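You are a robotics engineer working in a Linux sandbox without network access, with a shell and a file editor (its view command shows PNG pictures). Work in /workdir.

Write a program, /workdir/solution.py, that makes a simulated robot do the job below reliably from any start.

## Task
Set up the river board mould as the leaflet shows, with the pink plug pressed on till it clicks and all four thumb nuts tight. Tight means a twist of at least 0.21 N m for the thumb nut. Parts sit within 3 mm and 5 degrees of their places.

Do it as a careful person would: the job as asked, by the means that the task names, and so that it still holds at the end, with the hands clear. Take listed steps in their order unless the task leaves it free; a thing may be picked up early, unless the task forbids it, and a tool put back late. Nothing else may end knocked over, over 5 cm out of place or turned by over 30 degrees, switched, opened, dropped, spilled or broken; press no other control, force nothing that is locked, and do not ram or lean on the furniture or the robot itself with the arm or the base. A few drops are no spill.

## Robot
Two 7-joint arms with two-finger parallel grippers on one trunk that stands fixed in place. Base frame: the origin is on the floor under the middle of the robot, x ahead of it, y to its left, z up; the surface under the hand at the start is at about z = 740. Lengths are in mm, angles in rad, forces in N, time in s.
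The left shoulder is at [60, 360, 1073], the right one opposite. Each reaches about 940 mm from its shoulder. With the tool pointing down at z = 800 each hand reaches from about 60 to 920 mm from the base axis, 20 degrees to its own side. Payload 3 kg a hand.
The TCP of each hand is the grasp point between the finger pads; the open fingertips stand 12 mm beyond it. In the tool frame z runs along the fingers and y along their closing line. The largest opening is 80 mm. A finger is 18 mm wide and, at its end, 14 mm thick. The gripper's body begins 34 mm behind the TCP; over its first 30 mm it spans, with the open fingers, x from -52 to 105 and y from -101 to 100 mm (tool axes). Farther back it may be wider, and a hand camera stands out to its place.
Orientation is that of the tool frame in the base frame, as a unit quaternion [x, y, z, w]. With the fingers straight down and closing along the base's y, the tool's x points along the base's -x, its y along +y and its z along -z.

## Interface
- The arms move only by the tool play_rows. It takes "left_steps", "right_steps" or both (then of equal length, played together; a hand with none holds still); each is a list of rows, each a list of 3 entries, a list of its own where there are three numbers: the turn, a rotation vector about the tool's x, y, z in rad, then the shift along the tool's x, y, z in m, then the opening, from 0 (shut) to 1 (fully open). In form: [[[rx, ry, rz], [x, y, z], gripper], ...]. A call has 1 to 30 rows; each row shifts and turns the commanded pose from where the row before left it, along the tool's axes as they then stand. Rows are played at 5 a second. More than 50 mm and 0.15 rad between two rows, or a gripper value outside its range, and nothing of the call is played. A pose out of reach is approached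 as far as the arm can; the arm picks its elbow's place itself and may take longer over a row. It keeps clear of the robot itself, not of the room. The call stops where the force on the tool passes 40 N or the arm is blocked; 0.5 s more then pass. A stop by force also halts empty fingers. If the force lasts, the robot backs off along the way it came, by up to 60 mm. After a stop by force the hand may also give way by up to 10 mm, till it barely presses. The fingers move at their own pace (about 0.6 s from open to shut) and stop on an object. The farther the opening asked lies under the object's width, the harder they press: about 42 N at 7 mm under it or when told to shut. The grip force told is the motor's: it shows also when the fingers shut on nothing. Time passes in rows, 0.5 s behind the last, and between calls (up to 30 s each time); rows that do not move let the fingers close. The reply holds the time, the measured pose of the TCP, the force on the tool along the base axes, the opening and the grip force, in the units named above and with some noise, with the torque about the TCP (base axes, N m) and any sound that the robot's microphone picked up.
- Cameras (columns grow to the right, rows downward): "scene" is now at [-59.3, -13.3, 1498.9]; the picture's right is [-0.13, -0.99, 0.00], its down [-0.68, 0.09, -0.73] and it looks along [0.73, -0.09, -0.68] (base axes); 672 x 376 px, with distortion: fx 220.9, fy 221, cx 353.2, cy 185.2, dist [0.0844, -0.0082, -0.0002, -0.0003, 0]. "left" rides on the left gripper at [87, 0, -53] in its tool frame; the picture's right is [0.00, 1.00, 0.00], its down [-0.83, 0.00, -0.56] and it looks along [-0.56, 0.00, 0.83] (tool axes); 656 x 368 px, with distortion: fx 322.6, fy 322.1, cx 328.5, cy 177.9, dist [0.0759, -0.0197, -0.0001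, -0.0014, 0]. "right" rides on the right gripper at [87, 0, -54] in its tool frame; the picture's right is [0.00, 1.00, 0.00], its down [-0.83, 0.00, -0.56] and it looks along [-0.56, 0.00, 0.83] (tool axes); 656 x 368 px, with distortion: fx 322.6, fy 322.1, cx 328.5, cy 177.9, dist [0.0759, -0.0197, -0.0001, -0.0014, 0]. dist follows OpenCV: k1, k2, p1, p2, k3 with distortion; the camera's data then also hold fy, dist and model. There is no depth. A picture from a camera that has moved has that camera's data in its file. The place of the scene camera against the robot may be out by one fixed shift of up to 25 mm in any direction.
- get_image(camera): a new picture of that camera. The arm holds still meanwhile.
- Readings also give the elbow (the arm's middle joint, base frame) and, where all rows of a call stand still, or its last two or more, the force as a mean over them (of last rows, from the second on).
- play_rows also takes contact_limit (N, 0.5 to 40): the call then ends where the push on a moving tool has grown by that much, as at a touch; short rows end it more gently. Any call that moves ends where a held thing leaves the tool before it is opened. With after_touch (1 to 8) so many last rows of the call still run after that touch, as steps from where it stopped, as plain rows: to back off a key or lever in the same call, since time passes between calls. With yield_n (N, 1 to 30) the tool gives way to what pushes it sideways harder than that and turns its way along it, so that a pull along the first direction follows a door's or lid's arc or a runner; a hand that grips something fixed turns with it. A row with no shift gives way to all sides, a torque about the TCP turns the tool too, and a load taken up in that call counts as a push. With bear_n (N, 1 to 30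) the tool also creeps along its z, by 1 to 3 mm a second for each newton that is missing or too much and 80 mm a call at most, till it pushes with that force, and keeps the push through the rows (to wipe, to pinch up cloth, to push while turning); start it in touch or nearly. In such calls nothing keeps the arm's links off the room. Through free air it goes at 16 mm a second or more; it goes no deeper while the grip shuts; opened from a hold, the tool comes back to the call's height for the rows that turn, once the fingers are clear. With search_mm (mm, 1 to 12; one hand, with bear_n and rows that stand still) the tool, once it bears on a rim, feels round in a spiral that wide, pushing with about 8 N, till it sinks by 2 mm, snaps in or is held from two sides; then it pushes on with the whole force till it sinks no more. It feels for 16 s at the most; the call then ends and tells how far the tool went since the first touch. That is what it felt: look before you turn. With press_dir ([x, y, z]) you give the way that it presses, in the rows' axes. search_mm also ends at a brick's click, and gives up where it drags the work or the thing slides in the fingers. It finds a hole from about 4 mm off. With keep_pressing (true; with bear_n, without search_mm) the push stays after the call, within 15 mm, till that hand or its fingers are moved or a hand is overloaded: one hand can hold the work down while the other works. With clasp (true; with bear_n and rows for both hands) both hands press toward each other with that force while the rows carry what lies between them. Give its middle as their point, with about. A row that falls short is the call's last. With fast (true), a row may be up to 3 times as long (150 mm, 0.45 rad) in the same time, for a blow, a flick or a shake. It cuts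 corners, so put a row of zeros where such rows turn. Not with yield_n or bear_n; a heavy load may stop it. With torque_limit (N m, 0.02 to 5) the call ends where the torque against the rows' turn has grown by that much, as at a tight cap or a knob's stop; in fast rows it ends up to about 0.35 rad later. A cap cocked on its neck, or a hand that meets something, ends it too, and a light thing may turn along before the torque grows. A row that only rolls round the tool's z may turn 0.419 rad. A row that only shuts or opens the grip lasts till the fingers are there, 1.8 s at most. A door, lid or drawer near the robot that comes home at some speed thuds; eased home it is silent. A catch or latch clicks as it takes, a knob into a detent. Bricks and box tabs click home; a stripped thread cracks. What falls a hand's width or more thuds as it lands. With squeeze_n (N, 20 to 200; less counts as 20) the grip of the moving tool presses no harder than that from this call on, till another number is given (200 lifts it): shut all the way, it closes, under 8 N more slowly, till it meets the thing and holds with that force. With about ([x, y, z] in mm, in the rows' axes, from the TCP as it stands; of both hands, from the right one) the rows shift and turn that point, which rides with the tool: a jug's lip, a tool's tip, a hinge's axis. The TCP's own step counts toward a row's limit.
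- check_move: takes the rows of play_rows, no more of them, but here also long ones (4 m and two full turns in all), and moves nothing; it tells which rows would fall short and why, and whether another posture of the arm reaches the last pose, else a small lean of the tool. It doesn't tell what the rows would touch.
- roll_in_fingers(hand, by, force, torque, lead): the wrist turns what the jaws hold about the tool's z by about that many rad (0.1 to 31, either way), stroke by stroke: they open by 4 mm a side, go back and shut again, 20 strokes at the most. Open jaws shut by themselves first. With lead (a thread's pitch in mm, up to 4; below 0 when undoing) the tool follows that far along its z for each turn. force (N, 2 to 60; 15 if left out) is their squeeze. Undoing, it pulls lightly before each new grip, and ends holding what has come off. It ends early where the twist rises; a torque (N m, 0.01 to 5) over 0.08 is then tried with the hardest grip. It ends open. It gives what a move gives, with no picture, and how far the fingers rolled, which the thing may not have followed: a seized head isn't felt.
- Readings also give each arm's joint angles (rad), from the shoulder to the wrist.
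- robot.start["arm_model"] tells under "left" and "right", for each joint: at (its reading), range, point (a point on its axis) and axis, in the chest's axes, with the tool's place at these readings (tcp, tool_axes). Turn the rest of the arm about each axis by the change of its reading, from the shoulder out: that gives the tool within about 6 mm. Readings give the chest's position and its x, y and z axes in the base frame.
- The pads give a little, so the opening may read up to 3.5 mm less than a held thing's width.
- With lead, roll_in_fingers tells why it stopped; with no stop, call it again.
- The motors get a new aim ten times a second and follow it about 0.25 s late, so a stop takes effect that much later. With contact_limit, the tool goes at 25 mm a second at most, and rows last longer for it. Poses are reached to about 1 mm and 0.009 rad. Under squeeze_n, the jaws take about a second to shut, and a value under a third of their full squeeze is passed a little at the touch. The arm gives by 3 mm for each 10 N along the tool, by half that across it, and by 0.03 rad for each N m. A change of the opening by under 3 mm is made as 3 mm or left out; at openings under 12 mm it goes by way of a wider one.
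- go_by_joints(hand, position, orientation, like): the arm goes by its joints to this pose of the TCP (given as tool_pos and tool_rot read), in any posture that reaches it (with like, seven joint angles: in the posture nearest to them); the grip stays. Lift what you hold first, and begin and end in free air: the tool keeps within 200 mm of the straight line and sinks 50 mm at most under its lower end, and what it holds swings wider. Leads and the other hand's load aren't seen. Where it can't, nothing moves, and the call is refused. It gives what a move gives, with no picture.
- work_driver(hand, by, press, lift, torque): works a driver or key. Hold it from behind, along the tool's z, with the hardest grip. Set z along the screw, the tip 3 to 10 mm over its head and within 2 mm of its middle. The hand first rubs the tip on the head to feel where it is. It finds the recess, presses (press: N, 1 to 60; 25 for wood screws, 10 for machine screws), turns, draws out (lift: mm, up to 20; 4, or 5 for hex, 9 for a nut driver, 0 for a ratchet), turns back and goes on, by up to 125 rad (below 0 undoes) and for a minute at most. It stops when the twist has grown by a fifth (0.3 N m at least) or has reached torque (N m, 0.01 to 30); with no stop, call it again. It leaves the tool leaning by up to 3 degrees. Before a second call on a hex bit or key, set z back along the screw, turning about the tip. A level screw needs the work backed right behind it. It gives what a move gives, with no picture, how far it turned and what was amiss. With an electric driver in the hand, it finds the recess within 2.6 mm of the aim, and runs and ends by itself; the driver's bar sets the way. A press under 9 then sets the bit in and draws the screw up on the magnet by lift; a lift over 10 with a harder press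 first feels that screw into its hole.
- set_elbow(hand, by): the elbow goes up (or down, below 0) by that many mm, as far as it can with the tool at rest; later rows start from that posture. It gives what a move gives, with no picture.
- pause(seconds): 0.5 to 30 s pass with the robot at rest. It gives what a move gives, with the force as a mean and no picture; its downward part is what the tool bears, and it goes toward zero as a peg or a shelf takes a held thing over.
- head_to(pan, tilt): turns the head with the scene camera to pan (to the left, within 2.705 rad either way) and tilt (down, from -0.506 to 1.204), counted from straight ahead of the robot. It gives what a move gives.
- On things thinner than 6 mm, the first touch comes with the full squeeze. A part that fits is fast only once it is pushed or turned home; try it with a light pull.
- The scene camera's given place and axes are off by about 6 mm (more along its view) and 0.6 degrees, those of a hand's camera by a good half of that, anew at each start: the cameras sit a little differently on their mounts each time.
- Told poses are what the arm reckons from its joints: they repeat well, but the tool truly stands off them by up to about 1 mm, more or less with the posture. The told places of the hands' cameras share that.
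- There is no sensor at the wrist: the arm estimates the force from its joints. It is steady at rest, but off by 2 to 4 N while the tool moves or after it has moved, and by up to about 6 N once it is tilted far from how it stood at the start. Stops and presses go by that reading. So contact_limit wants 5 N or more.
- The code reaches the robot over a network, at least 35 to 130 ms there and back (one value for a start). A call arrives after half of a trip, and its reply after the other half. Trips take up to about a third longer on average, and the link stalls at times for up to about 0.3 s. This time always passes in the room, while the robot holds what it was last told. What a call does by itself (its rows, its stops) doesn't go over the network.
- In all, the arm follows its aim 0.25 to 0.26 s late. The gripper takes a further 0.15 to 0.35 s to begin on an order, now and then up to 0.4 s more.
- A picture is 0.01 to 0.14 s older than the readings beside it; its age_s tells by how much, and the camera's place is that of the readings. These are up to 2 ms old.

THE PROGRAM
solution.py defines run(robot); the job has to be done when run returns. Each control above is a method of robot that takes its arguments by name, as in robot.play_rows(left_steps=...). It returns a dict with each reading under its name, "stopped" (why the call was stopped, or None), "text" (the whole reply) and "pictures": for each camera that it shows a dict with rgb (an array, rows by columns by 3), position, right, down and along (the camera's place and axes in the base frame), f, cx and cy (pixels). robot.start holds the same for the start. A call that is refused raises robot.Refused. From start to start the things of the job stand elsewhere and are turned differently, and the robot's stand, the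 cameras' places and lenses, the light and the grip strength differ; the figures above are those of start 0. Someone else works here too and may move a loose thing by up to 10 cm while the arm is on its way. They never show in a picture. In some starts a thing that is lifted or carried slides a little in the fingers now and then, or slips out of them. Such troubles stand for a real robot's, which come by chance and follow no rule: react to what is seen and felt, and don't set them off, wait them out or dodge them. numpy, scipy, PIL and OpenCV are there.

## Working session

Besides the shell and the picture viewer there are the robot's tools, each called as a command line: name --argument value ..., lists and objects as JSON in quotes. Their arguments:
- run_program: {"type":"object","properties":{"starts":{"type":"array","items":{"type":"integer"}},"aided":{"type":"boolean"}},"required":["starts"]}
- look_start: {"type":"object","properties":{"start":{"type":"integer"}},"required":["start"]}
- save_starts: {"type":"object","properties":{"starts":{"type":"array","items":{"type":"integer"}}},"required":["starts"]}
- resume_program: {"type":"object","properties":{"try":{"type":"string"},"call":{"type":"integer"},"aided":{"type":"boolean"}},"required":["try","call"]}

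Start 0 reads:
t: 0.0
left_tool_pos: [501.3, 279.8, 1008.1]
left_tool_rot: [-0.001, 1.0, 0.0, 0.001]
left_force: [0.0, 0.0, 0.0]
left_ft_torque: [0.0, 0.0, 0.0]
left_finger_gap: 80.0
left_grip_force: 0.1
left_joint angles: [0.094, -0.215, 0.086, 2.485, 0.023, 0.869, 0.164]
left_elbow: [72.1, 351.9, 1399.0]
right_tool_pos: [552.2, -255.5, 1073.6]
right_tool_rot: [0.0, 1.0, 0.0, 0.0]
right_force: [0.0, 0.0, 0.0]
right_ft_torque: [0.0, 0.0, 0.0]
right_finger_gap: 80.0
right_grip_force: 0.1
right_joint angles: [0.119, -0.133, 0.089, 2.217, 0.014, 1.058, 0.199]
right_elbow: [98.0, -348.0, 1397.1]
chest position: [-0.1, 0.0, 1072.8]
chest axes: [[1.0, 0.0, 0.0], [0.0, 1.0, 0.0], [0.0, 0.0, 1.0]]
head pan, tilt: [-0.126, 0.749]
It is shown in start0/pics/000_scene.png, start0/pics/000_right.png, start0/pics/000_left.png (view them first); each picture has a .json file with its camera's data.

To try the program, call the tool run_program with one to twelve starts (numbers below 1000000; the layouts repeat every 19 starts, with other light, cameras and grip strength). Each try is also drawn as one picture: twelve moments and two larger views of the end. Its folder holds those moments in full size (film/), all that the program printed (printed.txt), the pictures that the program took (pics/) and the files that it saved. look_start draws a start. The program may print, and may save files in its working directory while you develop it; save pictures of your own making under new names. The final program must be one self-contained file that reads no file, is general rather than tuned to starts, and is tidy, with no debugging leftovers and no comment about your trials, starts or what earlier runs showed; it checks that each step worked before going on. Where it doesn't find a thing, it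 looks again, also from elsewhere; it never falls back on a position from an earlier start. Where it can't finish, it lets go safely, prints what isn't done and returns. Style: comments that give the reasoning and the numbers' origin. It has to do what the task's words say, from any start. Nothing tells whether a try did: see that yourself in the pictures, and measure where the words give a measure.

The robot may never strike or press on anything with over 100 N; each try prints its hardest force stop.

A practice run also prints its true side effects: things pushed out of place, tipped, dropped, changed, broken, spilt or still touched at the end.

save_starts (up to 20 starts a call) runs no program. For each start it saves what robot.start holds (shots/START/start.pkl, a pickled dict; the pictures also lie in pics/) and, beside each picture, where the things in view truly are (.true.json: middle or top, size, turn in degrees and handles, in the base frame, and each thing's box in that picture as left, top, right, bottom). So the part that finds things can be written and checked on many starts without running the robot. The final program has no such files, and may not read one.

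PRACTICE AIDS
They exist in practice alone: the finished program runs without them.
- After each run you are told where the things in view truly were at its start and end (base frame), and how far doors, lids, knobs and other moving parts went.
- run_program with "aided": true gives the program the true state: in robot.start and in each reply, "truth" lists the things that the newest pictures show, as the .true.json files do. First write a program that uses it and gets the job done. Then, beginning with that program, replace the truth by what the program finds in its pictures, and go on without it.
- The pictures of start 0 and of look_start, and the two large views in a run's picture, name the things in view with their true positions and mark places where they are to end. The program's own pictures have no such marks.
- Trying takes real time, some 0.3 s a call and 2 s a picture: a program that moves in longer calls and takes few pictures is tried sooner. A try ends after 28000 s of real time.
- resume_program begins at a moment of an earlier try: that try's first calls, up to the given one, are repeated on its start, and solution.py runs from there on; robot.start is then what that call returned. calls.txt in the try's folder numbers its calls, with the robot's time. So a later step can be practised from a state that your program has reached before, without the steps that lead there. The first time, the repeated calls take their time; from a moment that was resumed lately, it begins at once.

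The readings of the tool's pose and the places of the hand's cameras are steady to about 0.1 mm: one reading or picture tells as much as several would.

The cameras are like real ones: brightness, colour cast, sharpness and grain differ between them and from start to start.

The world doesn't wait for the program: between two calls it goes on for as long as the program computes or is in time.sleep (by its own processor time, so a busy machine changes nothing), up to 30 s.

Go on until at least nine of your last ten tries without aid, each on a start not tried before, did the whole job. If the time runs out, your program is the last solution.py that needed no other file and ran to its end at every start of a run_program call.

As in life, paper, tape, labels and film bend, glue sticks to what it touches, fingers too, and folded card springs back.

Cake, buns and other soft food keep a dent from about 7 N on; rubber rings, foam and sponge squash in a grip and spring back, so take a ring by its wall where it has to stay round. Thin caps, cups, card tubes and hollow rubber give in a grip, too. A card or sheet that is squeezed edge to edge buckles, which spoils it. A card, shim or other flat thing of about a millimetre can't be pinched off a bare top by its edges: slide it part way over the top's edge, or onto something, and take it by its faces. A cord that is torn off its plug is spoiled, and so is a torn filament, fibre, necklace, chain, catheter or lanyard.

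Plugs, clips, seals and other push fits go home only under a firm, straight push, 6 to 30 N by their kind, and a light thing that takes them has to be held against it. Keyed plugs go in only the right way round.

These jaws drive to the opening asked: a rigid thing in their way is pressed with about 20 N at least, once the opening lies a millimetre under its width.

```bash
cd /workdir; ls -laR . | head -50; cat start0/pics/*.json; nproc; free -g; python3 -c "import cv2, scipy, numpy; print(cv2.__version__, scipy.__version__, numpy.__version__)"
```

```text
.:
total 16
drwxr-xr-x  4 agent agent 4096 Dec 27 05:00 .
drwxr-xr-x 22 root  root  4096 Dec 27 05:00 ..
drwxr-xr-x  2 agent agent 4096 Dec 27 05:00 pics
drwxr-xr-x  3 agent agent 4096 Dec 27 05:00 start0

./pics:
total 8
drwxr-xr-x 2 agent agent 4096 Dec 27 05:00 .
drwxr-xr-x 4 agent agent 4096 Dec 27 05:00 ..

./start0:
total 12
drwxr-xr-x 3 agent agent 4096 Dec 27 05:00 .
drwxr-xr-x 4 agent agent 4096 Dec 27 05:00 ..
drwxr-xr-x 2 agent agent 4096 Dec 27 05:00 pics

./start0/pics:
total 1032
drwxr-xr-x 2 agent agent   4096 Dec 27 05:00 .
drwxr-xr-x 3 agent agent   4096 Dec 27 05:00 ..
-rw-r--r-- 1 agent agent    272 Jan  1  1970 000_left.json
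-rw-r--r-- 1 agent agent 286565 Jan  1  1970 000_left.png
-rw-r--r-- 1 agent agent    274 Jan  1  1970 000_right.json
-rw-r--r-- 1 agent agent 370416 Jan  1  1970 000_right.png
-rw-r--r-- 1 agent agent    274 Jan  1  1970 000_scene.json
-rw-r--r-- 1 agent agent 375139 Jan  1  1970 000_scene.png
{"position": [415.4, 280.1, 1061.3], "right": [-0.0028, 1.0, 0.0006], "down": [0.8249, 0.0019, 0.5653], "along": [0.5653, 0.0021, -0.8249], "f": 322.6, "cx": 328.5, "cy": 177.9, "fy": 322.1, "dist": [0.0759, -0.0197, -0.0001, -0.0014, 0], "model": "radial", "age_s": 0.02}{"position": [465.2, -256.0, 1126.8], "right": [-0.0012, 1.0, 0.0006], "down": [0.8259, 0.0007, 0.5639], "along": [0.5639, 0.0013, -0.8259], "f": 322.6, "cx": 328.5, "cy": 177.9, "fy": 322.1, "dist": [0.0759, -0.0197, -0.0001, -0.0014, 0], "model": "radial", "age_s": 0.037}{"position": [-59.3, -13.3, 1498.9], "right": [-0.1262, -0.992, 0.0], "down": [-0.6759, 0.086, -0.732], "along": [0.7261, -0.0924, -0.6813], "f": 220.9, "cx": 353.2, "cy": 185.2, "fy": 221.0, "dist": [0.0844, -0.0082, -0.0002, -0.0003, 0], "model": "radial", "age_s": 0.021}2
               total        used        free      shared  buff/cache   available
Mem:               3           0           3           0           0           3
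Swap:              0           0           0
4.12.0 1.16.1 2.3.5
```

View /workdir/start0/pics/000_scene.png

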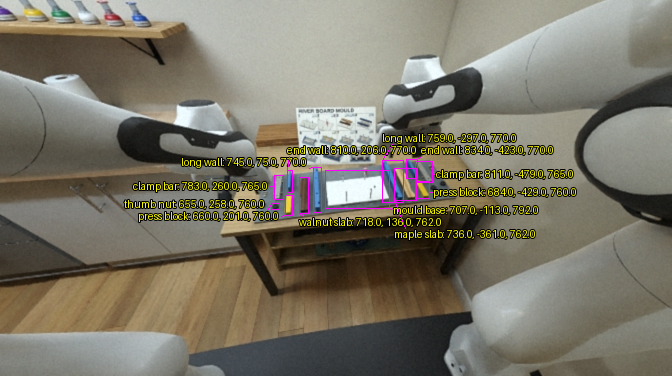

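View /workdir/start0/pics/000_right.png

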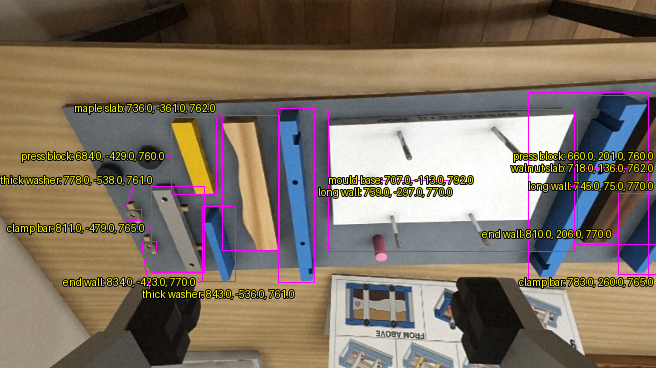

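View /workdir/start0/pics/000_left.png

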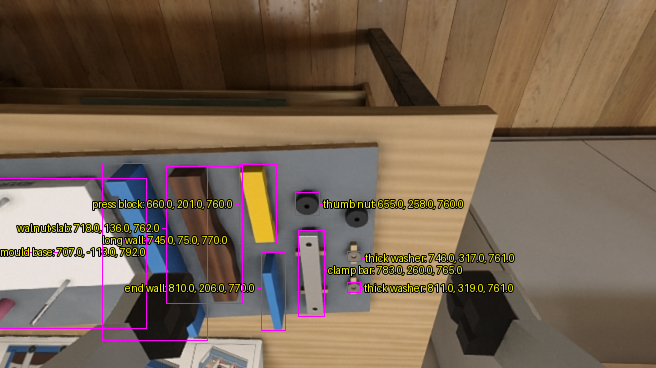

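save_starts --starts '[0,1,2,3,4,5,6,7,8,9,10,11,12,13,14,15,16,17,18]'

```text
shots/0: start.pkl, pics/000_scene.true.json, pics/000_right.true.json, pics/000_left.true.json
shots/1: start.pkl, pics/000_scene.true.json, pics/000_right.true.json, pics/000_left.true.json
shots/2: start.pkl, pics/000_scene.true.json, pics/000_right.true.json, pics/000_left.true.json
shots/3: start.pkl, pics/000_scene.true.json, pics/000_right.true.json, pics/000_left.true.json
shots/4: start.pkl, pics/000_scene.true.json, pics/000_right.true.json, pics/000_left.true.json
shots/5: start.pkl, pics/000_scene.true.json, pics/000_right.true.json, pics/000_left.true.json
shots/6: start.pkl, pics/000_scene.true.json, pics/000_right.true.json, pics/000_left.true.json
shots/7: start.pkl, pics/000_scene.true.json, pics/000_right.true.json, pics/000_left.true.json
shots/8: start.pkl, pics/000_scene.true.json, pics/000_right.true.json, pics/000_left.true.json
shots/9: start.pkl, pics/000_scene.true.json, pics/000_right.true.json, pics/000_left.true.json
shots/10: start.pkl, pics/000_scene.true.json, pics/000_right.true.json, pics/000_left.true.json
shots/11: start.pkl, pics/000_scene.true.json, pics/000_right.true.json, pics/000_left.true.json
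shots/12: start.pkl, pics/000_scene.true.json, pics/000_right.true.json, pics/000_left.true.json
shots/13: start.pkl, pics/000_scene.true.json, pics/000_right.true.json, pics/000_left.true.json
shots/14: start.pkl, pics/000_scene.true.json, pics/000_right.true.json, pics/000_left.true.json
shots/15: start.pkl, pics/000_scene.true.json, pics/000_right.true.json, pics/000_left.true.json
shots/16: start.pkl, pics/000_scene.true.json, pics/000_right.true.json, pics/000_left.true.json
shots/17: start.pkl, pics/000_scene.true.json, pics/000_right.true.json, pics/000_left.true.json
shots/18: start.pkl, pics/000_scene.true.json, pics/000_right.true.json, pics/000_left.true.json
```

look_start --start 1

```text
t: 0.0
left_tool_pos: [610.2, 296.1, 1057.3]
left_tool_rot: [0.0, 1.0, 0.0, 0.0]
left_force: [0.0, 0.0, 0.0]
left_ft_torque: [0.0, 0.0, 0.0]
left_finger_gap: 80.1
left_grip_force: 0.0
left_joint angles: [0.051, 0.031, 0.065, 2.066, -0.002, 1.044, 0.117]
left_elbow: [151.9, 349.9, 1386.2]
right_tool_pos: [526.0, -189.1, 1010.8]
right_tool_rot: [0.0, 1.0, 0.0, 0.001]
right_force: [0.0, 0.0, 0.0]
right_ft_torque: [0.0, 0.0, 0.0]
right_finger_gap: 80.1
right_grip_force: 0.0
right_joint angles: [0.264, -0.079, 0.087, 2.328, 0.009, 0.892, 0.344]
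right_elbow: [113.1, -338.0, 1393.9]
chest position: [-0.0, -0.2, 1073.1]
chest axes: [[1.0, 0.0, 0.0], [0.0, 1.0, 0.0], [0.0, 0.0, 1.0]]
head pan, tilt: [-0.075, 0.757]
pictures: runs/002_start1/pics/000_scene.png, runs/002_start1/pics/000_right.png, runs/002_start1/pics/000_left.png
```

```bash
cd /workdir; ls -R shots/0 runs; cat shots/0/pics/000_scene.true.json; echo; cat shots/0/pics/000_right.true.json; echo; python3 -c "
import pickle
d=pickle.load(open('shots/0/start.pkl','rb'))
for k,v in d.items():
    if k=='pictures':
        for c,p in v.items(): print(c,{a:(b if a!='rgb' else b.shape) for a,b in p.items()})
    else: print(k,repr(v))
"
```

```text
runs:
002_start1

runs/002_start1:
pics

runs/002_start1/pics:
000_left.json
000_left.png
000_right.json
000_right.png
000_scene.json
000_scene.png

shots/0:
pics
start.pkl

shots/0/pics:
000_left.json
000_left.png
000_left.true.json
000_right.json
000_right.png
000_right.true.json
000_scene.json
000_scene.png
000_scene.true.json
{"time_s": 0.0, "things": [{"name": "mould base", "centre": [707.0, -113.0, 792.0], "size": [280.0, 160.0, 81.0], "yaw": -88.0, "tilt": 0, "foot_top_z": [752.0, 833.0], "box": [325, 170, 389, 208]}, {"name": "long wall", "centre": [745.0, 75.0, 770.0], "size": [280.0, 20.0, 36.0], "yaw": -178.0, "tilt": 0, "foot_top_z": [752.0, 788.0], "box": [313, 167, 321, 212]}, {"name": "end wall", "centre": [810.0, 206.0, 770.0], "size": [12.0, 124.0, 36.0], "yaw": -88.0, "tilt": 0, "foot_top_z": [752.0, 788.0], "box": [287, 170, 292, 192]}, {"name": "walnut slab", "centre": [718.0, 136.0, 762.0], "size": [216.0, 41.0, 20.0], "yaw": 2.0, "tilt": 0, "foot_top_z": [752.0, 772.0], "box": [299, 177, 308, 213]}, {"name": "press block", "centre": [660.0, 201.0, 760.0], "size": [24.0, 106.0, 16.0], "yaw":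 -88.0, "tilt": 0, "foot_top_z": [752.0, 768.0], "box": [285, 195, 292, 215]}, {"name": "clamp bar", "centre": [783.0, 260.0, 765.0], "size": [24.0, 164.0, 10.0], "yaw": -88.0, "tilt": 0, "foot_top_z": [760.0, 770.0], "box": [274, 175, 283, 199]}, {"name": "long wall", "centre": [759.0, -297.0, 770.0], "size": [280.0, 20.0, 36.0], "yaw": 2.0, "tilt": 0, "foot_top_z": [752.0, 788.0], "box": [382, 160, 403, 202]}, {"name": "end wall", "centre": [834.0, -423.0, 770.0], "size": [12.0, 124.0, 36.0], "yaw": -88.0, "tilt": 0, "foot_top_z": [752.0, 788.0], "box": [406, 159, 417, 178]}, {"name": "maple slab", "centre": [736.0, -361.0, 762.0], "size": [216.0, 43.0, 20.0], "yaw": -178.0, "tilt": 0, "foot_top_z": [752.0, 772.0], "box": [394, 168, 416, 200]}, {"name": "press block", "centre": [684.0, -429.0, 760.0], "size": [24.0, 106.0, 16.0], "yaw": -88.0, "tilt": 0, "foot_top_z": [752.0, 768.0], "box": [415, 181, 429, 198]}, {"name": "clamp bar", "centre": [811.0, -479.0, 765.0], "size": [24.0, 164.0, 10.0], "yaw": -88.0, "tilt": 0, "foot_top_z": [760.0, 770.0], "box": [415, 161, 432, 182]}, {"name": "thick washer", "centre": [746.0, 317.0, 761.0], "size": [18.0, 18.0, 3.0], "yaw": -88.0, "tilt": 0, "foot_top_z": [760.0, 763.0]}, {"name": "thick washer", "centre": [811.0, 319.0, 761.0], "size": [18.0, 18.0, 3.0], "yaw": -88.0, "tilt": 0, "foot_top_z": [760.0, 763.0]}, {"name": "thick washer", "centre": [778.0, -538.0, 761.0], "size": [18.0, 18.0, 3.0], "yaw": -88.0, "tilt": 0, "foot_top_z": [760.0, 763.0]}, {"name": "thick washer", "centre": [843.0, -536.0, 761.0], "size": [18.0, 18.0, 3.0], "yaw": -88.0, "tilt": 0, "foot_top_z": [760.0, 763.0]}, {"name": "thumb nut", "centre": [655.0, 258.0, 760.0], "size": [28.0, 28.0, 16.0], "yaw": 2.0, "tilt": 0, "foot_top_z": [752.0, 768.0],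 "box": [271, 203, 279, 209]}]}
{"time_s": 0.0, "things": [{"name": "mould base", "centre": [707.0, -113.0, 792.0], "size": [280.0, 160.0, 81.0], "yaw": -88.0, "tilt": 0, "foot_top_z": [752.0, 833.0], "box": [328, 109, 574, 251]}, {"name": "long wall", "centre": [745.0, 75.0, 770.0], "size": [280.0, 20.0, 36.0], "yaw": -178.0, "tilt": 0, "foot_top_z": [752.0, 788.0], "box": [528, 92, 648, 279]}, {"name": "end wall", "centre": [810.0, 206.0, 770.0], "size": [12.0, 124.0, 36.0], "yaw": -88.0, "tilt": 0, "foot_top_z": [752.0, 788.0], "box": [618, 193, 675, 274]}, {"name": "walnut slab", "centre": [718.0, 136.0, 762.0], "size": [216.0, 41.0, 20.0], "yaw": 2.0, "tilt": 0, "foot_top_z": [752.0, 772.0], "box": [577, 95, 675, 244]}, {"name": "press block", "centre": [660.0, 201.0, 760.0], "size": [24.0, 106.0, 16.0], "yaw": -88.0, "tilt": 0, "foot_top_z": [752.0, 768.0], "box": [669, 163, 674, 175]}, {"name": "clamp bar", "centre": [783.0, 260.0, 765.0], "size": [24.0, 164.0, 10.0], "yaw": -88.0, "tilt": 0, "foot_top_z": [760.0, 770.0], "box": [657, 234, 675, 261]}, {"name": "long wall", "centre": [759.0, -297.0, 770.0], "size": [280.0, 20.0, 36.0], "yaw": 2.0, "tilt": 0, "foot_top_z": [752.0, 788.0], "box": [278, 108, 314, 282]}, {"name": "end wall", "centre": [834.0, -423.0, 770.0], "size": [12.0, 124.0, 36.0], "yaw": -88.0, "tilt": 0, "foot_top_z": [752.0, 788.0], "box": [202, 206, 235, 281]}, {"name": "maple slab", "centre": [736.0, -361.0, 762.0], "size": [216.0, 43.0, 20.0], "yaw": -178.0, "tilt": 0, "foot_top_z": [752.0, 772.0], "box": [222, 115, 279, 250]}, {"name": "press block", "centre": [684.0, -429.0, 760.0], "size": [24.0, 106.0, 16.0], "yaw": -88.0, "tilt": 0, "foot_top_z": [752.0, 768.0], "box": [171, 117, 216, 194]}, {"name": "clamp bar", "centre": [811.0, -479.0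, 765.0], "size": [24.0, 164.0, 10.0], "yaw": -88.0, "tilt": 0, "foot_top_z": [760.0, 770.0], "box": [151, 186, 204, 272]}, {"name": "thick washer", "centre": [746.0, 317.0, 761.0], "size": [18.0, 18.0, 3.0], "yaw": -88.0, "tilt": 0, "foot_top_z": [760.0, 763.0]}, {"name": "thick washer", "centre": [811.0, 319.0, 761.0], "size": [18.0, 18.0, 3.0], "yaw": -88.0, "tilt": 0, "foot_top_z": [760.0, 763.0]}, {"name": "thick washer", "centre": [778.0, -538.0, 761.0], "size": [18.0, 18.0, 3.0], "yaw": -88.0, "tilt": 0, "foot_top_z": [760.0, 763.0], "box": [125, 209, 141, 220]}, {"name": "thick washer", "centre": [843.0, -536.0, 761.0], "size": [18.0, 18.0, 3.0], "yaw": -88.0, "tilt": 0, "foot_top_z": [760.0, 763.0], "box": [142, 241, 156, 251]}, {"name": "thumb nut", "centre": [655.0, 258.0, 760.0], "size": [28.0, 28.0, 16.0], "yaw": 2.0, "tilt": 0, "foot_top_z": [752.0, 768.0]}]}
stopped None
text 't: 0.0\nleft_tool_pos: [501.3, 279.8, 1008.1]\nleft_tool_rot: [-0.001, 1.0, 0.0, 0.001]\nleft_force: [0.0, 0.0, 0.0]\nleft_ft_torque: [0.0, 0.0, 0.0]\nleft_finger_gap: 80.0\nleft_grip_force: 0.1\nleft_joint angles: [0.094, -0.215, 0.086, 2.485, 0.023, 0.869, 0.164]\nleft_elbow: [72.1, 351.9, 1399.0]\nright_tool_pos: [552.2, -255.5, 1073.6]\nright_tool_rot: [0.0, 1.0, 0.0, 0.0]\nright_force: [0.0, 0.0, 0.0]\nright_ft_torque: [0.0, 0.0, 0.0]\nright_finger_gap: 80.0\nright_grip_force: 0.1\nright_joint angles: [0.119, -0.133, 0.089, 2.217, 0.014, 1.058, 0.199]\nright_elbow: [98.0, -348.0, 1397.1]\nchest position: [-0.1, 0.0, 1072.8]\nchest axes: [[1.0, 0.0, 0.0], [0.0, 1.0, 0.0], [0.0, 0.0, 1.0]]\nhead pan, tilt: [-0.126, 0.749]'
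t 0.0
left_tool_pos [501.3, 279.8, 1008.1]
left_tool_rot [-0.001, 1.0, 0.0, 0.001]
left_force [0.0, 0.0, 0.0]
left_ft_torque [0.0, 0.0, 0.0]
left_finger_gap 80.0
left_grip_force 0.1
left_joint angles [0.094, -0.215, 0.086, 2.485, 0.023, 0.869, 0.164]
left_elbow [72.1, 351.9, 1399.0]
right_tool_pos [552.2, -255.5, 1073.6]
right_tool_rot [0.0, 1.0, 0.0, 0.0]
right_force [0.0, 0.0, 0.0]
right_ft_torque [0.0, 0.0, 0.0]
right_finger_gap 80.0
right_grip_force 0.1
right_joint angles [0.119, -0.133, 0.089, 2.217, 0.014, 1.058, 0.199]
right_elbow [98.0, -348.0, 1397.1]
chest position [-0.1, 0.0, 1072.8]
chest axes [[1.0, 0.0, 0.0], [0.0, 1.0, 0.0], [0.0, 0.0, 1.0]]
head pan, tilt [-0.126, 0.749]
scene {'position': array([ -59.3,  -13.3, 1498.9]), 'right': array([-0.1262, -0.992 ,  0.    ]), 'down': array([-0.6759,  0.086 , -0.732 ]), 'along': array([ 0.7261, -0.0924, -0.6813]), 'f': 220.9, 'cx': 353.2, 'cy': 185.2, 'fy': 221.0, 'dist': array([ 0.0844, -0.0082, -0.0002, -0.0003,  0.    ]), 'model': 'radial', 'age_s': 0.021, 'rgb': (376, 672, 3)}
right {'position': array([ 465.2, -256. , 1126.8]), 'right': array([-1.2e-03,  1.0e+00,  6.0e-04]), 'down': array([8.259e-01, 7.000e-04, 5.639e-01]), 'along': array([ 0.5639,  0.0013, -0.8259]), 'f': 322.6, 'cx': 328.5, 'cy': 177.9, 'fy': 322.1, 'dist': array([ 0.0759, -0.0197, -0.0001, -0.0014,  0.    ]), 'model': 'radial', 'age_s': 0.037, 'rgb': (368, 656, 3)}
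left {'position': array([ 415.4,  280.1, 1061.3]), 'right': array([-2.8e-03,  1.0e+00,  6.0e-04]), 'down': array([0.8249, 0.0019, 0.5653]), 'along': array([ 0.5653,  0.0021, -0.8249]), 'f': 322.6, 'cx': 328.5, 'cy': 177.9, 'fy': 322.1, 'dist': array([ 0.0759, -0.0197, -0.0001, -0.0014,  0.    ]), 'model': 'radial', 'age_s': 0.02, 'rgb': (368, 656, 3)}
arm_model {'left': {'at': [0.09425, -0.2152, 0.08482, 2.4857, 0.02304, 0.86865, 0.16354], 'range': [[-2.86234, 2.86234], [-1.72788, 1.72788], [-2.86234, 2.86234], [0.10472, 3.03687], [-2.86234, 2.86234], [-0.57596, 3.12414], [-3.64774, 2.07694]], 'point': [[60.0, 360.0, 0.0], [60.0, 360.0, 0.0], [-7.2, 366.3, 308.7], [72.1, 351.8, 326.3], [414.0, 294.1, 141.8], [414.0, 294.1, 141.8], [501.1, 279.9, 35.0]], 'axis': [[0.0, 0.0, -1.0], [0.094, 0.9956, 0.0], [0.2126, -0.0201, -0.9769], [0.176, 0.9842, 0.0181], [-0.7546, 0.1231, 0.6445], [0.1614, 0.9869, 0.0004], [-0.0018, -0.0001, 1.0]], 'slides': [False, False, False, False, False, False, False], 'tcp': [501.3, 279.9, -65.0], 'tool_axes': [[-1.0, -0.0014, -0.0018], [-0.0014, 1.0, 0.0001], [0.0018, 0.0001, -1.0]]}, 'right': {'at': [0.11781, -0.13317, 0.08814, 2.21657, 0.01361, 1.05767, 0.19879], 'range': [[-2.86234, 2.86234], [-1.72788, 1.72788], [-2.86234, 2.86234], [0.10472, 3.03687], [-2.86234, 2.86234], [-0.57596, 3.12414], [-3.64774, 2.07694]], 'point': [[60.0, -360.0, 0.0], [60.0, -360.0, 0.0], [18.3, -364.9, 313.2], [98.4, -348.1, 324.1], [465.8, -273.0, 207.5], [465.8, -273.0, 207.5], [552.1, -255.7, 100.5]], 'axis': [[0.0, 0.0, 1.0], [-0.1176, 0.9931, 0.0], [-0.1319, -0.0156, 0.9911], [-0.2038, 0.9789, -0.0117], [0.8541, 0.1719, -0.4908], [-0.1972, 0.9804, 0.0002], [0.0001, 0.0002, -1.0]], 'slides': [False, False, False, False, False, False, False], 'tcp': [552.1, -255.6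, 0.5], 'tool_axes': [[-1.0, 0.0002, -0.0001], [0.0002, 1.0, 0.0002], [0.0001, 0.0002, -1.0]]}}
```

View /workdir/runs/002_start1/pics/000_scene.png

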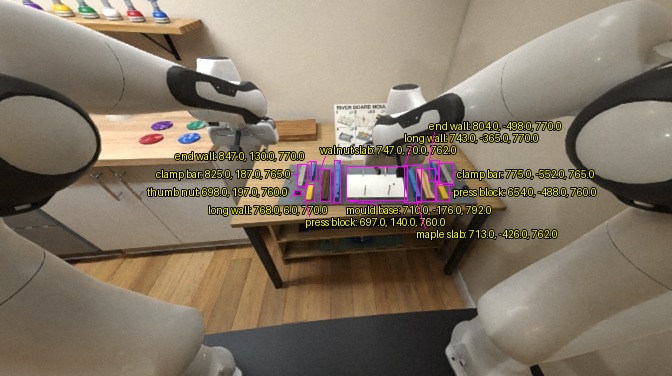

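View /workdir/runs/002_start1/pics/000_right.png

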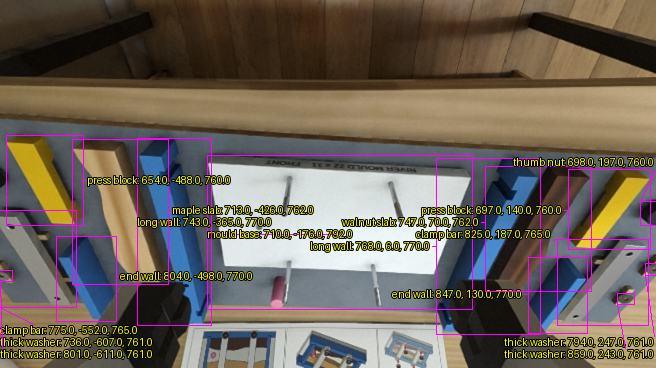

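```bash
cd /workdir; mkdir -p dev; cat > dev/tab.py <<'E'
import json,numpy as np,pickle
for s in range(19):
    th={}
    L=[]
    for c in ['scene','right','left']:
        for t in json.load(open(f'shots/{s}/pics/000_{c}.true.json'))['things']:
            k=(t['name'],tuple(t['centre']))
            if k not in th: th[k]=t
    b=[t for t in th.values() if t['name']=='mould base'][0]
    a=np.radians(b['yaw']+90)
    R=np.array([[np.cos(a),-np.sin(a)],[np.sin(a),np.cos(a)]])
    d=pickle.load(open(f'shots/{s}/start.pkl','rb'))
    print('START',s,b['centre'],b['yaw'],b['size'],b['foot_top_z'],d['left_tool_pos'],d['right_tool_pos'],d['chest position'])
    for t in sorted(th.values(),key=lambda t:t['name']):
        if t is b: continue
        p=R.T@(np.array(t['centre'][:2])-b['centre'][:2])
        print('   %-14s %6.0f %6.0f  yaw %5.0f'%(t['name'],p[0],p[1],(t['yaw']-b['yaw']+180)%360-180),t['size'],t['foot_top_z'],{k:v for k,v in t.items() if k not in('name','centre','size','yaw','tilt','foot_top_z','box')} or '')
E
python3 dev/tab.py > dev/tab.txt; grep START dev/tab.txt; head -75 dev/tab.txt
python3 -c "
from PIL import Image
import pickle
ims=[Image.fromarray(pickle.load(open(f'shots/{s}/start.pkl','rb'))['pictures']['scene']['rgb']) for s in range(19)]
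W=Image.new('RGB',(672*3,376*3))
for k in range(9): W.paste(ims[k],(672*(k%3),376*(k//3)))
W.save('dev/m1.png')
for k in range(9): W.paste(ims[k+9],(672*(k%3),376*(k//3)))
W.save('dev/m2.png')
"
```

```text
START 0 [707.0, -113.0, 792.0] -88.0 [280.0, 160.0, 81.0] [752.0, 833.0] [501.3, 279.8, 1008.1] [552.2, -255.5, 1073.6] [-0.1, 0.0, 1072.8]
START 1 [710.0, -176.0, 792.0] -94.0 [280.0, 160.0, 81.0] [752.0, 833.0] [610.2, 296.1, 1057.3] [526.0, -189.1, 1010.8] [-0.0, -0.2, 1073.1]
START 2 [703.0, -154.0, 792.0] -91.0 [280.0, 160.0, 81.0] [752.0, 833.0] [626.5, 312.2, 1063.9] [632.8, -258.9, 1000.9] [0.1, 0.1, 1072.8]
START 3 [708.0, -159.0, 792.0] -93.0 [280.0, 160.0, 81.0] [752.0, 833.0] [593.7, 188.5, 1088.6] [490.5, -192.5, 1000.6] [0.1, 0.2, 1073.1]
START 4 [730.0, -166.0, 792.0] -88.0 [280.0, 160.0, 81.0] [752.0, 833.0] [567.0, 286.7, 1019.7] [548.0, -210.0, 1093.7] [-0.0, -0.1, 1073.0]
START 5 [714.0, -136.0, 792.0] -92.0 [280.0, 160.0, 81.0] [752.0, 833.0] [596.3, 227.2, 1002.5] [609.2, -188.8, 1080.2] [0.1, 0.0, 1073.0]
START 6 [732.0, -133.0, 792.0] -92.0 [280.0, 160.0, 81.0] [752.0, 833.0] [517.4, 281.1, 1038.7] [550.5, -222.2, 996.1] [-0.0, 0.1, 1073.1]
START 7 [722.0, -154.0, 792.0] -90.0 [280.0, 160.0, 81.0] [752.0, 833.0] [523.1, 202.8, 1038.3] [495.9, -258.5, 1033.4] [0.2, 0.0, 1073.1]
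START 8 [728.0, -125.0, 792.0] -89.0 [280.0, 160.0, 81.0] [752.0, 833.0] [521.2, 185.1, 1017.2] [535.6, -216.2, 1070.1] [0.0, 0.0, 1073.1]
START 9 [719.0, -124.0, 792.0] -90.0 [280.0, 160.0, 81.0] [752.0, 833.0] [497.5, 203.3, 1082.7] [519.2, -188.1, 1061.3] [-0.0, 0.1, 1073.1]
START 10 [692.0, -154.0, 792.0] -92.0 [280.0, 160.0, 81.0] [752.0, 833.0] [476.1, 246.4, 1076.0] [602.4, -200.0, 1101.1] [-0.0, 0.2, 1073.0]
START 11 [716.0, -136.0, 792.0] -94.0 [280.0, 160.0, 81.0] [752.0, 833.0] [492.2, 235.3, 1017.8] [520.2, -228.1, 1091.7] [-0.2, 0.1, 1073.0]
START 12 [706.0, -121.0, 792.0] -87.0 [280.0, 160.0, 81.0] [752.0, 833.0] [508.7, 294.7, 1100.9] [630.0, -275.5, 1046.1] [-0.2, 0.0, 1073.0]
START 13 [709.0, -176.0, 792.0] -91.0 [280.0, 160.0, 81.0] [752.0, 833.0] [648.2, 186.5, 1038.2] [558.3, -198.9, 1037.6] [-0.1, 0.2, 1073.0]
START 14 [712.0, -151.0, 792.0] -92.0 [280.0, 160.0, 81.0] [752.0, 833.0] [547.1, 180.3, 1008.6] [554.2, -189.9, 1029.0] [0.0, 0.2, 1072.9]
START 15 [741.0, -147.0, 792.0] -90.0 [280.0, 160.0, 81.0] [752.0, 833.0] [542.6, 203.0, 1064.3] [486.1, -231.0, 1023.6] [-0.2, 0.1, 1073.1]
START 16 [718.0, -155.0, 792.0] -93.0 [280.0, 160.0, 81.0] [752.0, 833.0] [514.1, 227.9, 1071.4] [494.2, -172.7, 1038.7] [0.0, 0.0, 1072.9]
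START 17 [700.0, -145.0, 792.0] -89.0 [280.0, 160.0, 81.0] [752.0, 833.0] [478.1, 244.1, 1049.3] [594.6, -204.8, 1082.6] [0.0, 0.2, 1073.0]
START 18 [698.0, -147.0, 792.0] -90.0 [280.0, 160.0, 81.0] [752.0, 833.0] [470.1, 210.6, 998.8] [636.6, -200.5, 1024.7] [-0.0, -0.1, 1073.1]
START 0 [707.0, -113.0, 792.0] -88.0 [280.0, 160.0, 81.0] [752.0, 833.0] [501.3, 279.8, 1008.1] [552.2, -255.5, 1073.6] [-0.1, 0.0, 1072.8]
   clamp bar          89    370  yaw     0 [24.0, 164.0, 10.0] [760.0, 770.0] 
   clamp bar          91   -369  yaw     0 [24.0, 164.0, 10.0] [760.0, 770.0] 
   end wall          114    315  yaw     0 [12.0, 124.0, 36.0] [752.0, 788.0] 
   end wall          116   -314  yaw     0 [12.0, 124.0, 36.0] [752.0, 788.0] 
   long wall          45    187  yaw   -90 [280.0, 20.0, 36.0] [752.0, 788.0] 
   long wall          46   -186  yaw    90 [280.0, 20.0, 36.0] [752.0, 788.0] 
   maple slab         20   -249  yaw   -90 [216.0, 43.0, 20.0] [752.0, 772.0] 
   press block       -36    315  yaw     0 [24.0, 106.0, 16.0] [752.0, 768.0] 
   press block       -34   -315  yaw     0 [24.0, 106.0, 16.0] [752.0, 768.0] 
   thick washer       54    428  yaw     0 [18.0, 18.0, 3.0] [760.0, 763.0] 
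   thick washer      119    428  yaw     0 [18.0, 18.0, 3.0] [760.0, 763.0] 
   thick washer       56   -427  yaw     0 [18.0, 18.0, 3.0] [760.0, 763.0] 
   thick washer      121   -427  yaw     0 [18.0, 18.0, 3.0] [760.0, 763.0] 
   thumb nut         -39    373  yaw    90 [28.0, 28.0, 16.0] [752.0, 768.0] 
   walnut slab        20    248  yaw    90 [216.0, 41.0, 20.0] [752.0, 772.0] 
START 1 [710.0, -176.0, 792.0] -94.0 [280.0, 160.0, 81.0] [752.0, 833.0] [610.2, 296.1, 1057.3] [526.0, -189.1, 1010.8] [-0.0, -0.2, 1073.1]
   clamp bar          89    370  yaw     0 [24.0, 164.0, 10.0] [760.0, 770.0] 
   clamp bar          91   -371  yaw     0 [24.0, 164.0, 10.0] [760.0, 770.0] 
   end wall          115    315  yaw     0 [12.0, 124.0, 36.0] [752.0, 788.0] 
   end wall          116   -315  yaw     0 [12.0, 124.0, 36.0] [752.0, 788.0] 
   long wall          45    186  yaw   -90 [280.0, 20.0, 36.0] [752.0, 788.0] 
   long wall          46   -186  yaw    90 [280.0, 20.0, 36.0] [752.0, 788.0] 
   maple slab         20   -249  yaw   -90 [216.0, 43.0, 20.0] [752.0, 772.0] 
   press block       -35    314  yaw     0 [24.0, 106.0, 16.0] [752.0, 768.0] 
   press block       -34   -315  yaw     0 [24.0, 106.0, 16.0] [752.0, 768.0] 
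   thick washer       54    428  yaw     0 [18.0, 18.0, 3.0] [760.0, 763.0] 
   thick washer      119    428  yaw     0 [18.0, 18.0, 3.0] [760.0, 763.0] 
   thick washer       56   -428  yaw     0 [18.0, 18.0, 3.0] [760.0, 763.0] 
   thick washer      121   -428  yaw     0 [18.0, 18.0, 3.0] [760.0, 763.0] 
   thumb nut         -38    371  yaw    90 [28.0, 28.0, 16.0] [752.0, 768.0] 
   walnut slab        20    248  yaw    90 [216.0, 41.0, 20.0] [752.0, 772.0] 
START 2 [703.0, -154.0, 792.0] -91.0 [280.0, 160.0, 81.0] [752.0, 833.0] [626.5, 312.2, 1063.9] [632.8, -258.9, 1000.9] [0.1, 0.1, 1072.8]
   clamp bar          88    371  yaw     0 [24.0, 164.0, 10.0] [760.0, 770.0] 
   clamp bar          93   -369  yaw     0 [24.0, 164.0, 10.0] [760.0, 770.0] 
   end wall          113    316  yaw     0 [12.0, 124.0, 36.0] [752.0, 788.0] 
   end wall          117   -314  yaw     0 [12.0, 124.0, 36.0] [752.0, 788.0] 
   long wall          44    186  yaw   -90 [280.0, 20.0, 36.0] [752.0, 788.0] 
   long wall          46   -185  yaw    90 [280.0, 20.0, 36.0] [752.0, 788.0] 
   maple slab         22   -250  yaw   -90 [216.0, 43.0, 20.0] [752.0, 772.0] 
   press block       -37    314  yaw     0 [24.0, 106.0, 16.0] [752.0, 768.0] 
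   press block       -32   -316  yaw     0 [24.0, 106.0, 16.0] [752.0, 768.0] 
   thick washer       52    428  yaw     0 [18.0, 18.0, 3.0] [760.0, 763.0] 
   thick washer      117    429  yaw     0 [18.0, 18.0, 3.0] [760.0, 763.0] 
   thick washer       58   -428  yaw     0 [18.0, 18.0, 3.0] [760.0, 763.0] 
   thick washer      123   -427  yaw     0 [18.0, 18.0, 3.0] [760.0, 763.0] 
   thumb nut         -40    371  yaw    90 [28.0, 28.0, 16.0] [752.0, 768.0] 
   walnut slab        18    248  yaw    90 [216.0, 41.0, 20.0] [752.0, 772.0] 
START 3 [708.0, -159.0, 792.0] -93.0 [280.0, 160.0, 81.0] [752.0, 833.0] [593.7, 188.5, 1088.6] [490.5, -192.5, 1000.6] [0.1, 0.2, 1073.1]
   clamp bar          92    370  yaw     0 [24.0, 164.0, 10.0] [760.0, 770.0] 
   clamp bar          88   -370  yaw     0 [24.0, 164.0, 10.0] [760.0, 770.0] 
   end wall          117    315  yaw     0 [12.0, 124.0, 36.0] [752.0, 788.0] 
   end wall          114   -315  yaw     0 [12.0, 124.0, 36.0] [752.0, 788.0] 
   long wall          46    187  yaw   -90 [280.0, 20.0, 36.0] [752.0, 788.0] 
   long wall          45   -186  yaw    90 [280.0, 20.0, 36.0] [752.0, 788.0] 
   maple slab         19   -249  yaw   -90 [216.0, 43.0, 20.0] [752.0, 772.0] 
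   press block       -34    316  yaw     0 [24.0, 106.0, 16.0] [752.0, 768.0] 
   press block       -37   -314  yaw     0 [24.0, 106.0, 16.0] [752.0, 768.0] 
   thick washer       58    429  yaw     0 [18.0, 18.0, 3.0] [760.0, 763.0] 
   thick washer      123    428  yaw     0 [18.0, 18.0, 3.0] [760.0, 763.0] 
   thick washer       53   -428  yaw     0 [18.0, 18.0, 3.0] [760.0, 763.0] 
   thick washer      118   -428  yaw     0 [18.0, 18.0, 3.0] [760.0, 763.0] 
   thumb nut         -36    373  yaw    90 [28.0, 28.0, 16.0] [752.0, 768.0] 
   walnut slab        22    249  yaw    90 [216.0, 41.0, 20.0] [752.0, 772.0] 
START 4 [730.0, -166.0, 792.0] -88.0 [280.0, 160.0, 81.0] [752.0, 833.0] [567.0, 286.7, 1019.7] [548.0, -210.0, 1093.7] [-0.0, -0.1, 1073.0]
   clamp bar          90    370  yaw     0 [24.0, 164.0, 10.0] [760.0, 770.0] 
   clamp bar          91   -370  yaw     0 [24.0, 164.0, 10.0] [760.0, 770.0] 
   end wall          115    314  yaw     0 [12.0, 124.0, 36.0] [752.0, 788.0] 
   end wall          116   -315  yaw     0 [12.0, 124.0, 36.0] [752.0, 788.0] 
   long wall          46    186  yaw   -90 [280.0, 20.0, 36.0] [752.0, 788.0] 
   long wall          46   -187  yaw    90 [280.0, 20.0, 36.0] [752.0, 788.0] 
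   maple slab         20   -250  yaw   -90 [216.0, 43.0, 20.0] [752.0, 772.0] 
   press block       -35    314  yaw     0 [24.0, 106.0, 16.0] [752.0, 768.0] 
   press block       -34   -316  yaw     0 [24.0, 106.0, 16.0] [752.0, 768.0] 
   thick washer       55    427  yaw     0 [18.0, 18.0, 3.0] [760.0, 763.0] 
```

View /workdir/dev/m1.png

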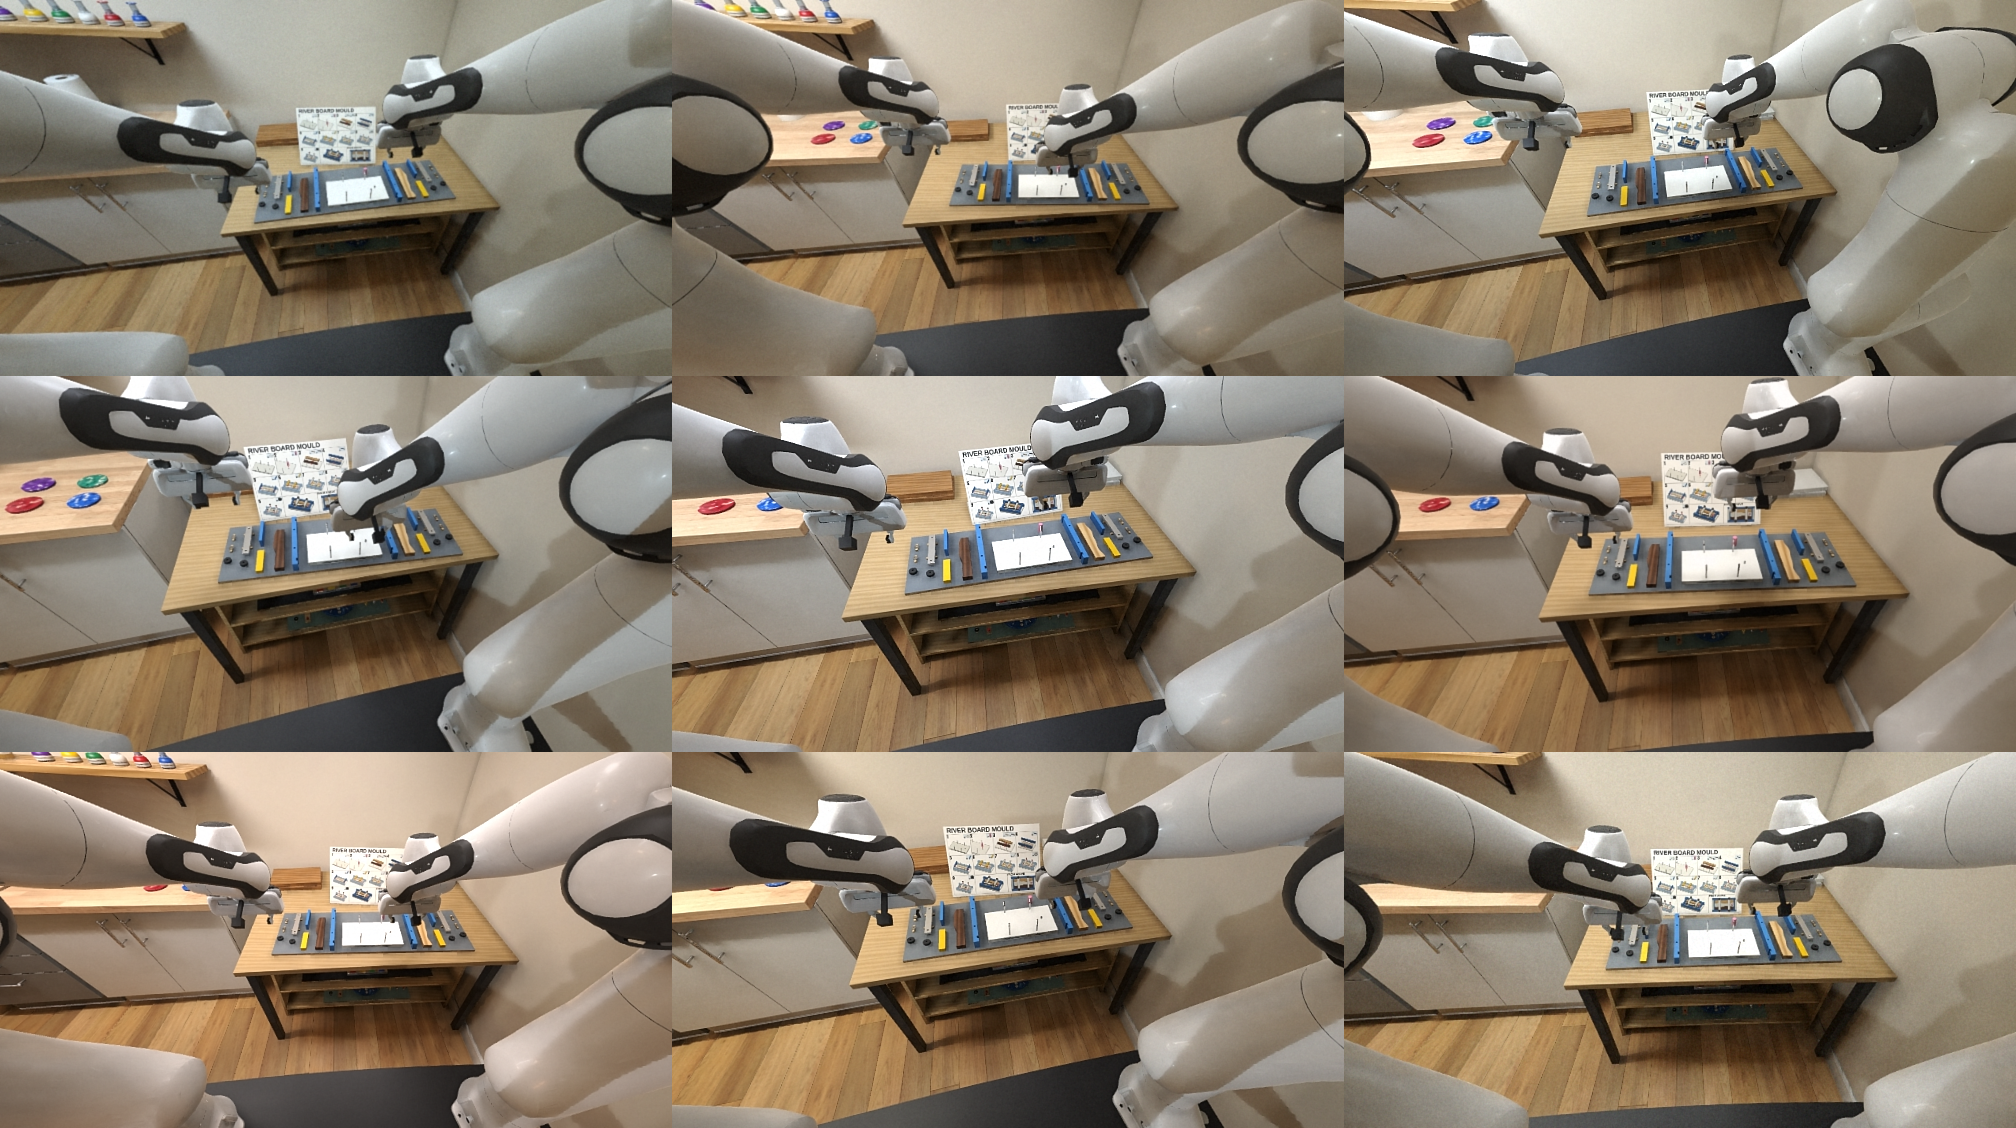

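```bash
cd /workdir; grep -v START dev/tab.txt | awk '{n=$1" "$2; s=($4>0)?"L":"R"; k=n" "s" yaw"$6" "$7$8$9; if(n=="thick washer") k=k" "(($3>90)?"far":"near"); c[k]++; x[k]+=$3; y[k]+=$4} END{for(k in c) printf "%s n=%d %.1f %.1f\n",k,c[k],x[k]/c[k],y[k]/c[k]}' | sort
cat > dev/geo.py <<'E'
import numpy as np, cv2, pickle
def ray(p,u,v):
    K=np.array([[p['f'],0,p['cx']],[0,p['fy'],p['cy']],[0,0,1]])
    n=cv2.undistortPoints(np.array([[[u,v]]],float),K,np.array(p['dist'],float))[0,0]
    return np.array(p['right'])*n[0]+np.array(p['down'])*n[1]+np.array(p['along'])
def onz(p,u,v,z):
    d=ray(p,u,v); o=np.array(p['position']); return o+d*(z-o[2])/d[2]
E
cd dev; python3 -c "
from geo import *
d=pickle.load(open('../shots/0/start.pkl','rb'))
p=d['pictures']['scene']
print(onz(p,300,165,745),onz(p,375,162,745))
a=onz(p,300,165,745)
for u,v in((296,108),(376,107)):
  r=ray(p,u,v); o=p['position']
  for x in (950,1000,1050,1100): print(o+r*(x-o[0])/r[0])
p=d['pictures']['right']
print(onz(p,332,276,745),onz(p,565,279,745), onz(p,381,257,780))
"
```

```text
clamp bar L yaw0 [24.0,164.0,10.0] n=19 90.2 369.8
clamp bar R yaw0 [24.0,164.0,10.0] n=19 90.1 -370.1
end wall L yaw0 [12.0,124.0,36.0] n=19 115.3 314.8
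end wall R yaw0 [12.0,124.0,36.0] n=19 115.1 -314.9
long wall L yaw-90 [280.0,20.0,36.0] n=19 45.3 186.1
long wall R yaw90 [280.0,20.0,36.0] n=19 45.4 -186.1
maple slab R yaw-90 [216.0,43.0,20.0] n=19 20.1 -249.2
press block L yaw0 [24.0,106.0,16.0] n=19 -34.8 314.9
press block R yaw0 [24.0,106.0,16.0] n=19 -35.0 -314.9
thick washer L yaw0 [18.0,18.0,3.0] far n=19 120.2 427.9
thick washer L yaw0 [18.0,18.0,3.0] near n=19 55.2 428.1
thick washer R yaw0 [18.0,18.0,3.0] far n=18 120.2 -427.9
thick washer R yaw0 [18.0,18.0,3.0] near n=19 55.1 -427.9
thumb nut L yaw90 [28.0,28.0,16.0] n=20 -36.6 375.1
walnut slab L yaw90 [216.0,41.0,20.0] n=19 20.2 248.5
[943.48744039 155.09697914 745.        ] [ 918.93201925 -261.62815175  745.        ]
[ 950.          120.06852729 1061.33736597]
[1000.          126.67550873 1039.66082609]
[1050.          133.28249016 1017.98428621]
[1100.          139.8894716   996.30774633]
[ 950.         -251.13031114 1047.06977449]
[1000.         -262.91225462 1024.68642834]
[1050.         -274.6941981  1002.30308218]
[1100.         -286.47614159  979.91973602]
[ 939.33275526 -248.76565836  745.        ] [939.55863477 158.04712542 745.        ] [ 850.91990313 -173.659398    780.        ]
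```

```bash
cd /workdir; cat > dev/lib0.py <<'E'
import numpy as np, cv2, pickle, json
from scipy.spatial.transform import Rotation as Rot
DOWN=np.array([[-1.,0,0],[0,1,0],[0,0,-1]])
def rz(a): return Rot.from_euler('z',a,degrees=True).as_matrix()
def ry(a): return Rot.from_euler('y',a,degrees=True).as_matrix()
def rx(a): return Rot.from_euler('x',a,degrees=True).as_matrix()
class B:
    def __init__(s,robot):
        s.r=robot; s.last=dict(robot.start); s.g={h:min(1,robot.start[h+'_finger_gap']/80) for h in('left','right')}; s.n=0
    def pose(s,h):
        return np.array(s.last[h+'_tool_pos'],float),Rot.from_quat(s.last[h+'_tool_rot']).as_matrix()
    def call(s,name,**k):
        r=getattr(s.r,name)(**k); s.last.update(r); return r
    def rows(s,h,p,R,g,step=45,ang=0.14):
        p0,R0=s.pose(h); rv=Rot.from_matrix(R0.T@R).as_rotvec(); d=np.array(p)-p0
        n=max(1,int(np.ceil(max(np.linalg.norm(d)/step,np.linalg.norm(rv)/ang))))
        out=[];Rk=R0
        for k in range(n):
            out.append([(rv/n).tolist(),(Rk.T@d/n/1000).tolist(),g]); Rk=Rk@Rot.from_rotvec(rv/n).as_matrix()
        return out
    def go(s,h,p,R=None,g=None,step=45,**k):
        if R is None: R=s.pose(h)[1]
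        if g is not None: s.g[h]=g
        rows=s.rows(h,p,R,s.g[h],step)
        for i in range(0,len(rows),30):
            r=s.call('play_rows',**{h+'_steps':rows[i:i+30]},**k)
            if r['stopped']: break
        p1,R1=s.pose(h)
        print(h,'go',np.round(p,1),'err',np.round(p1-p,1),np.round(np.degrees(Rot.from_matrix(R1@R.T).as_rotvec()),2),'F',r[h+'_force'],'gap',r[h+'_finger_gap'],'t',r['t'],r['stopped'] or '')
        return r
    def snap(s,h,name):
        r=s.call('get_image',camera=h); p=r['pictures'][h]
        p=dict(p); p['tool']=s.pose(h) if h!='scene' else None; p['truth']=r.get('truth')
        pickle.dump(p,open(name+'.pkl','wb')); return p
E
cat > dev/e1.py <<'E'
def run(robot):
    b=B(robot)
    print(robot.start.get('truth'))
    O=np.array([707,-113,0.]); A=rz(2)
    W=lambda x,y,z:O+A@np.array([x,y,0])+[0,0,z]
    r=b.go('left',[500,420,1050],DOWN); print(r['text'], r.keys())
    R=A@ry(-35)@DOWN
    b.go('right',W(-30,60,1020),R); b.snap('right','leaf_all')
    for i,(y,z,x) in enumerate([(160,1010,150),(60,1010,150),(-40,1010,150),(-40,930,130),(60,930,130),(160,930,130),(160,870,100),(60,880,110),(-40,880,110)]):
        b.go('right',W(x,y,z),R); b.snap('right','leaf_%d'%i)
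    b.go('right',W(0,0,1000),A@DOWN)
E
cat dev/lib0.py dev/e1.py > solution.py
```

```text
(no output)
```

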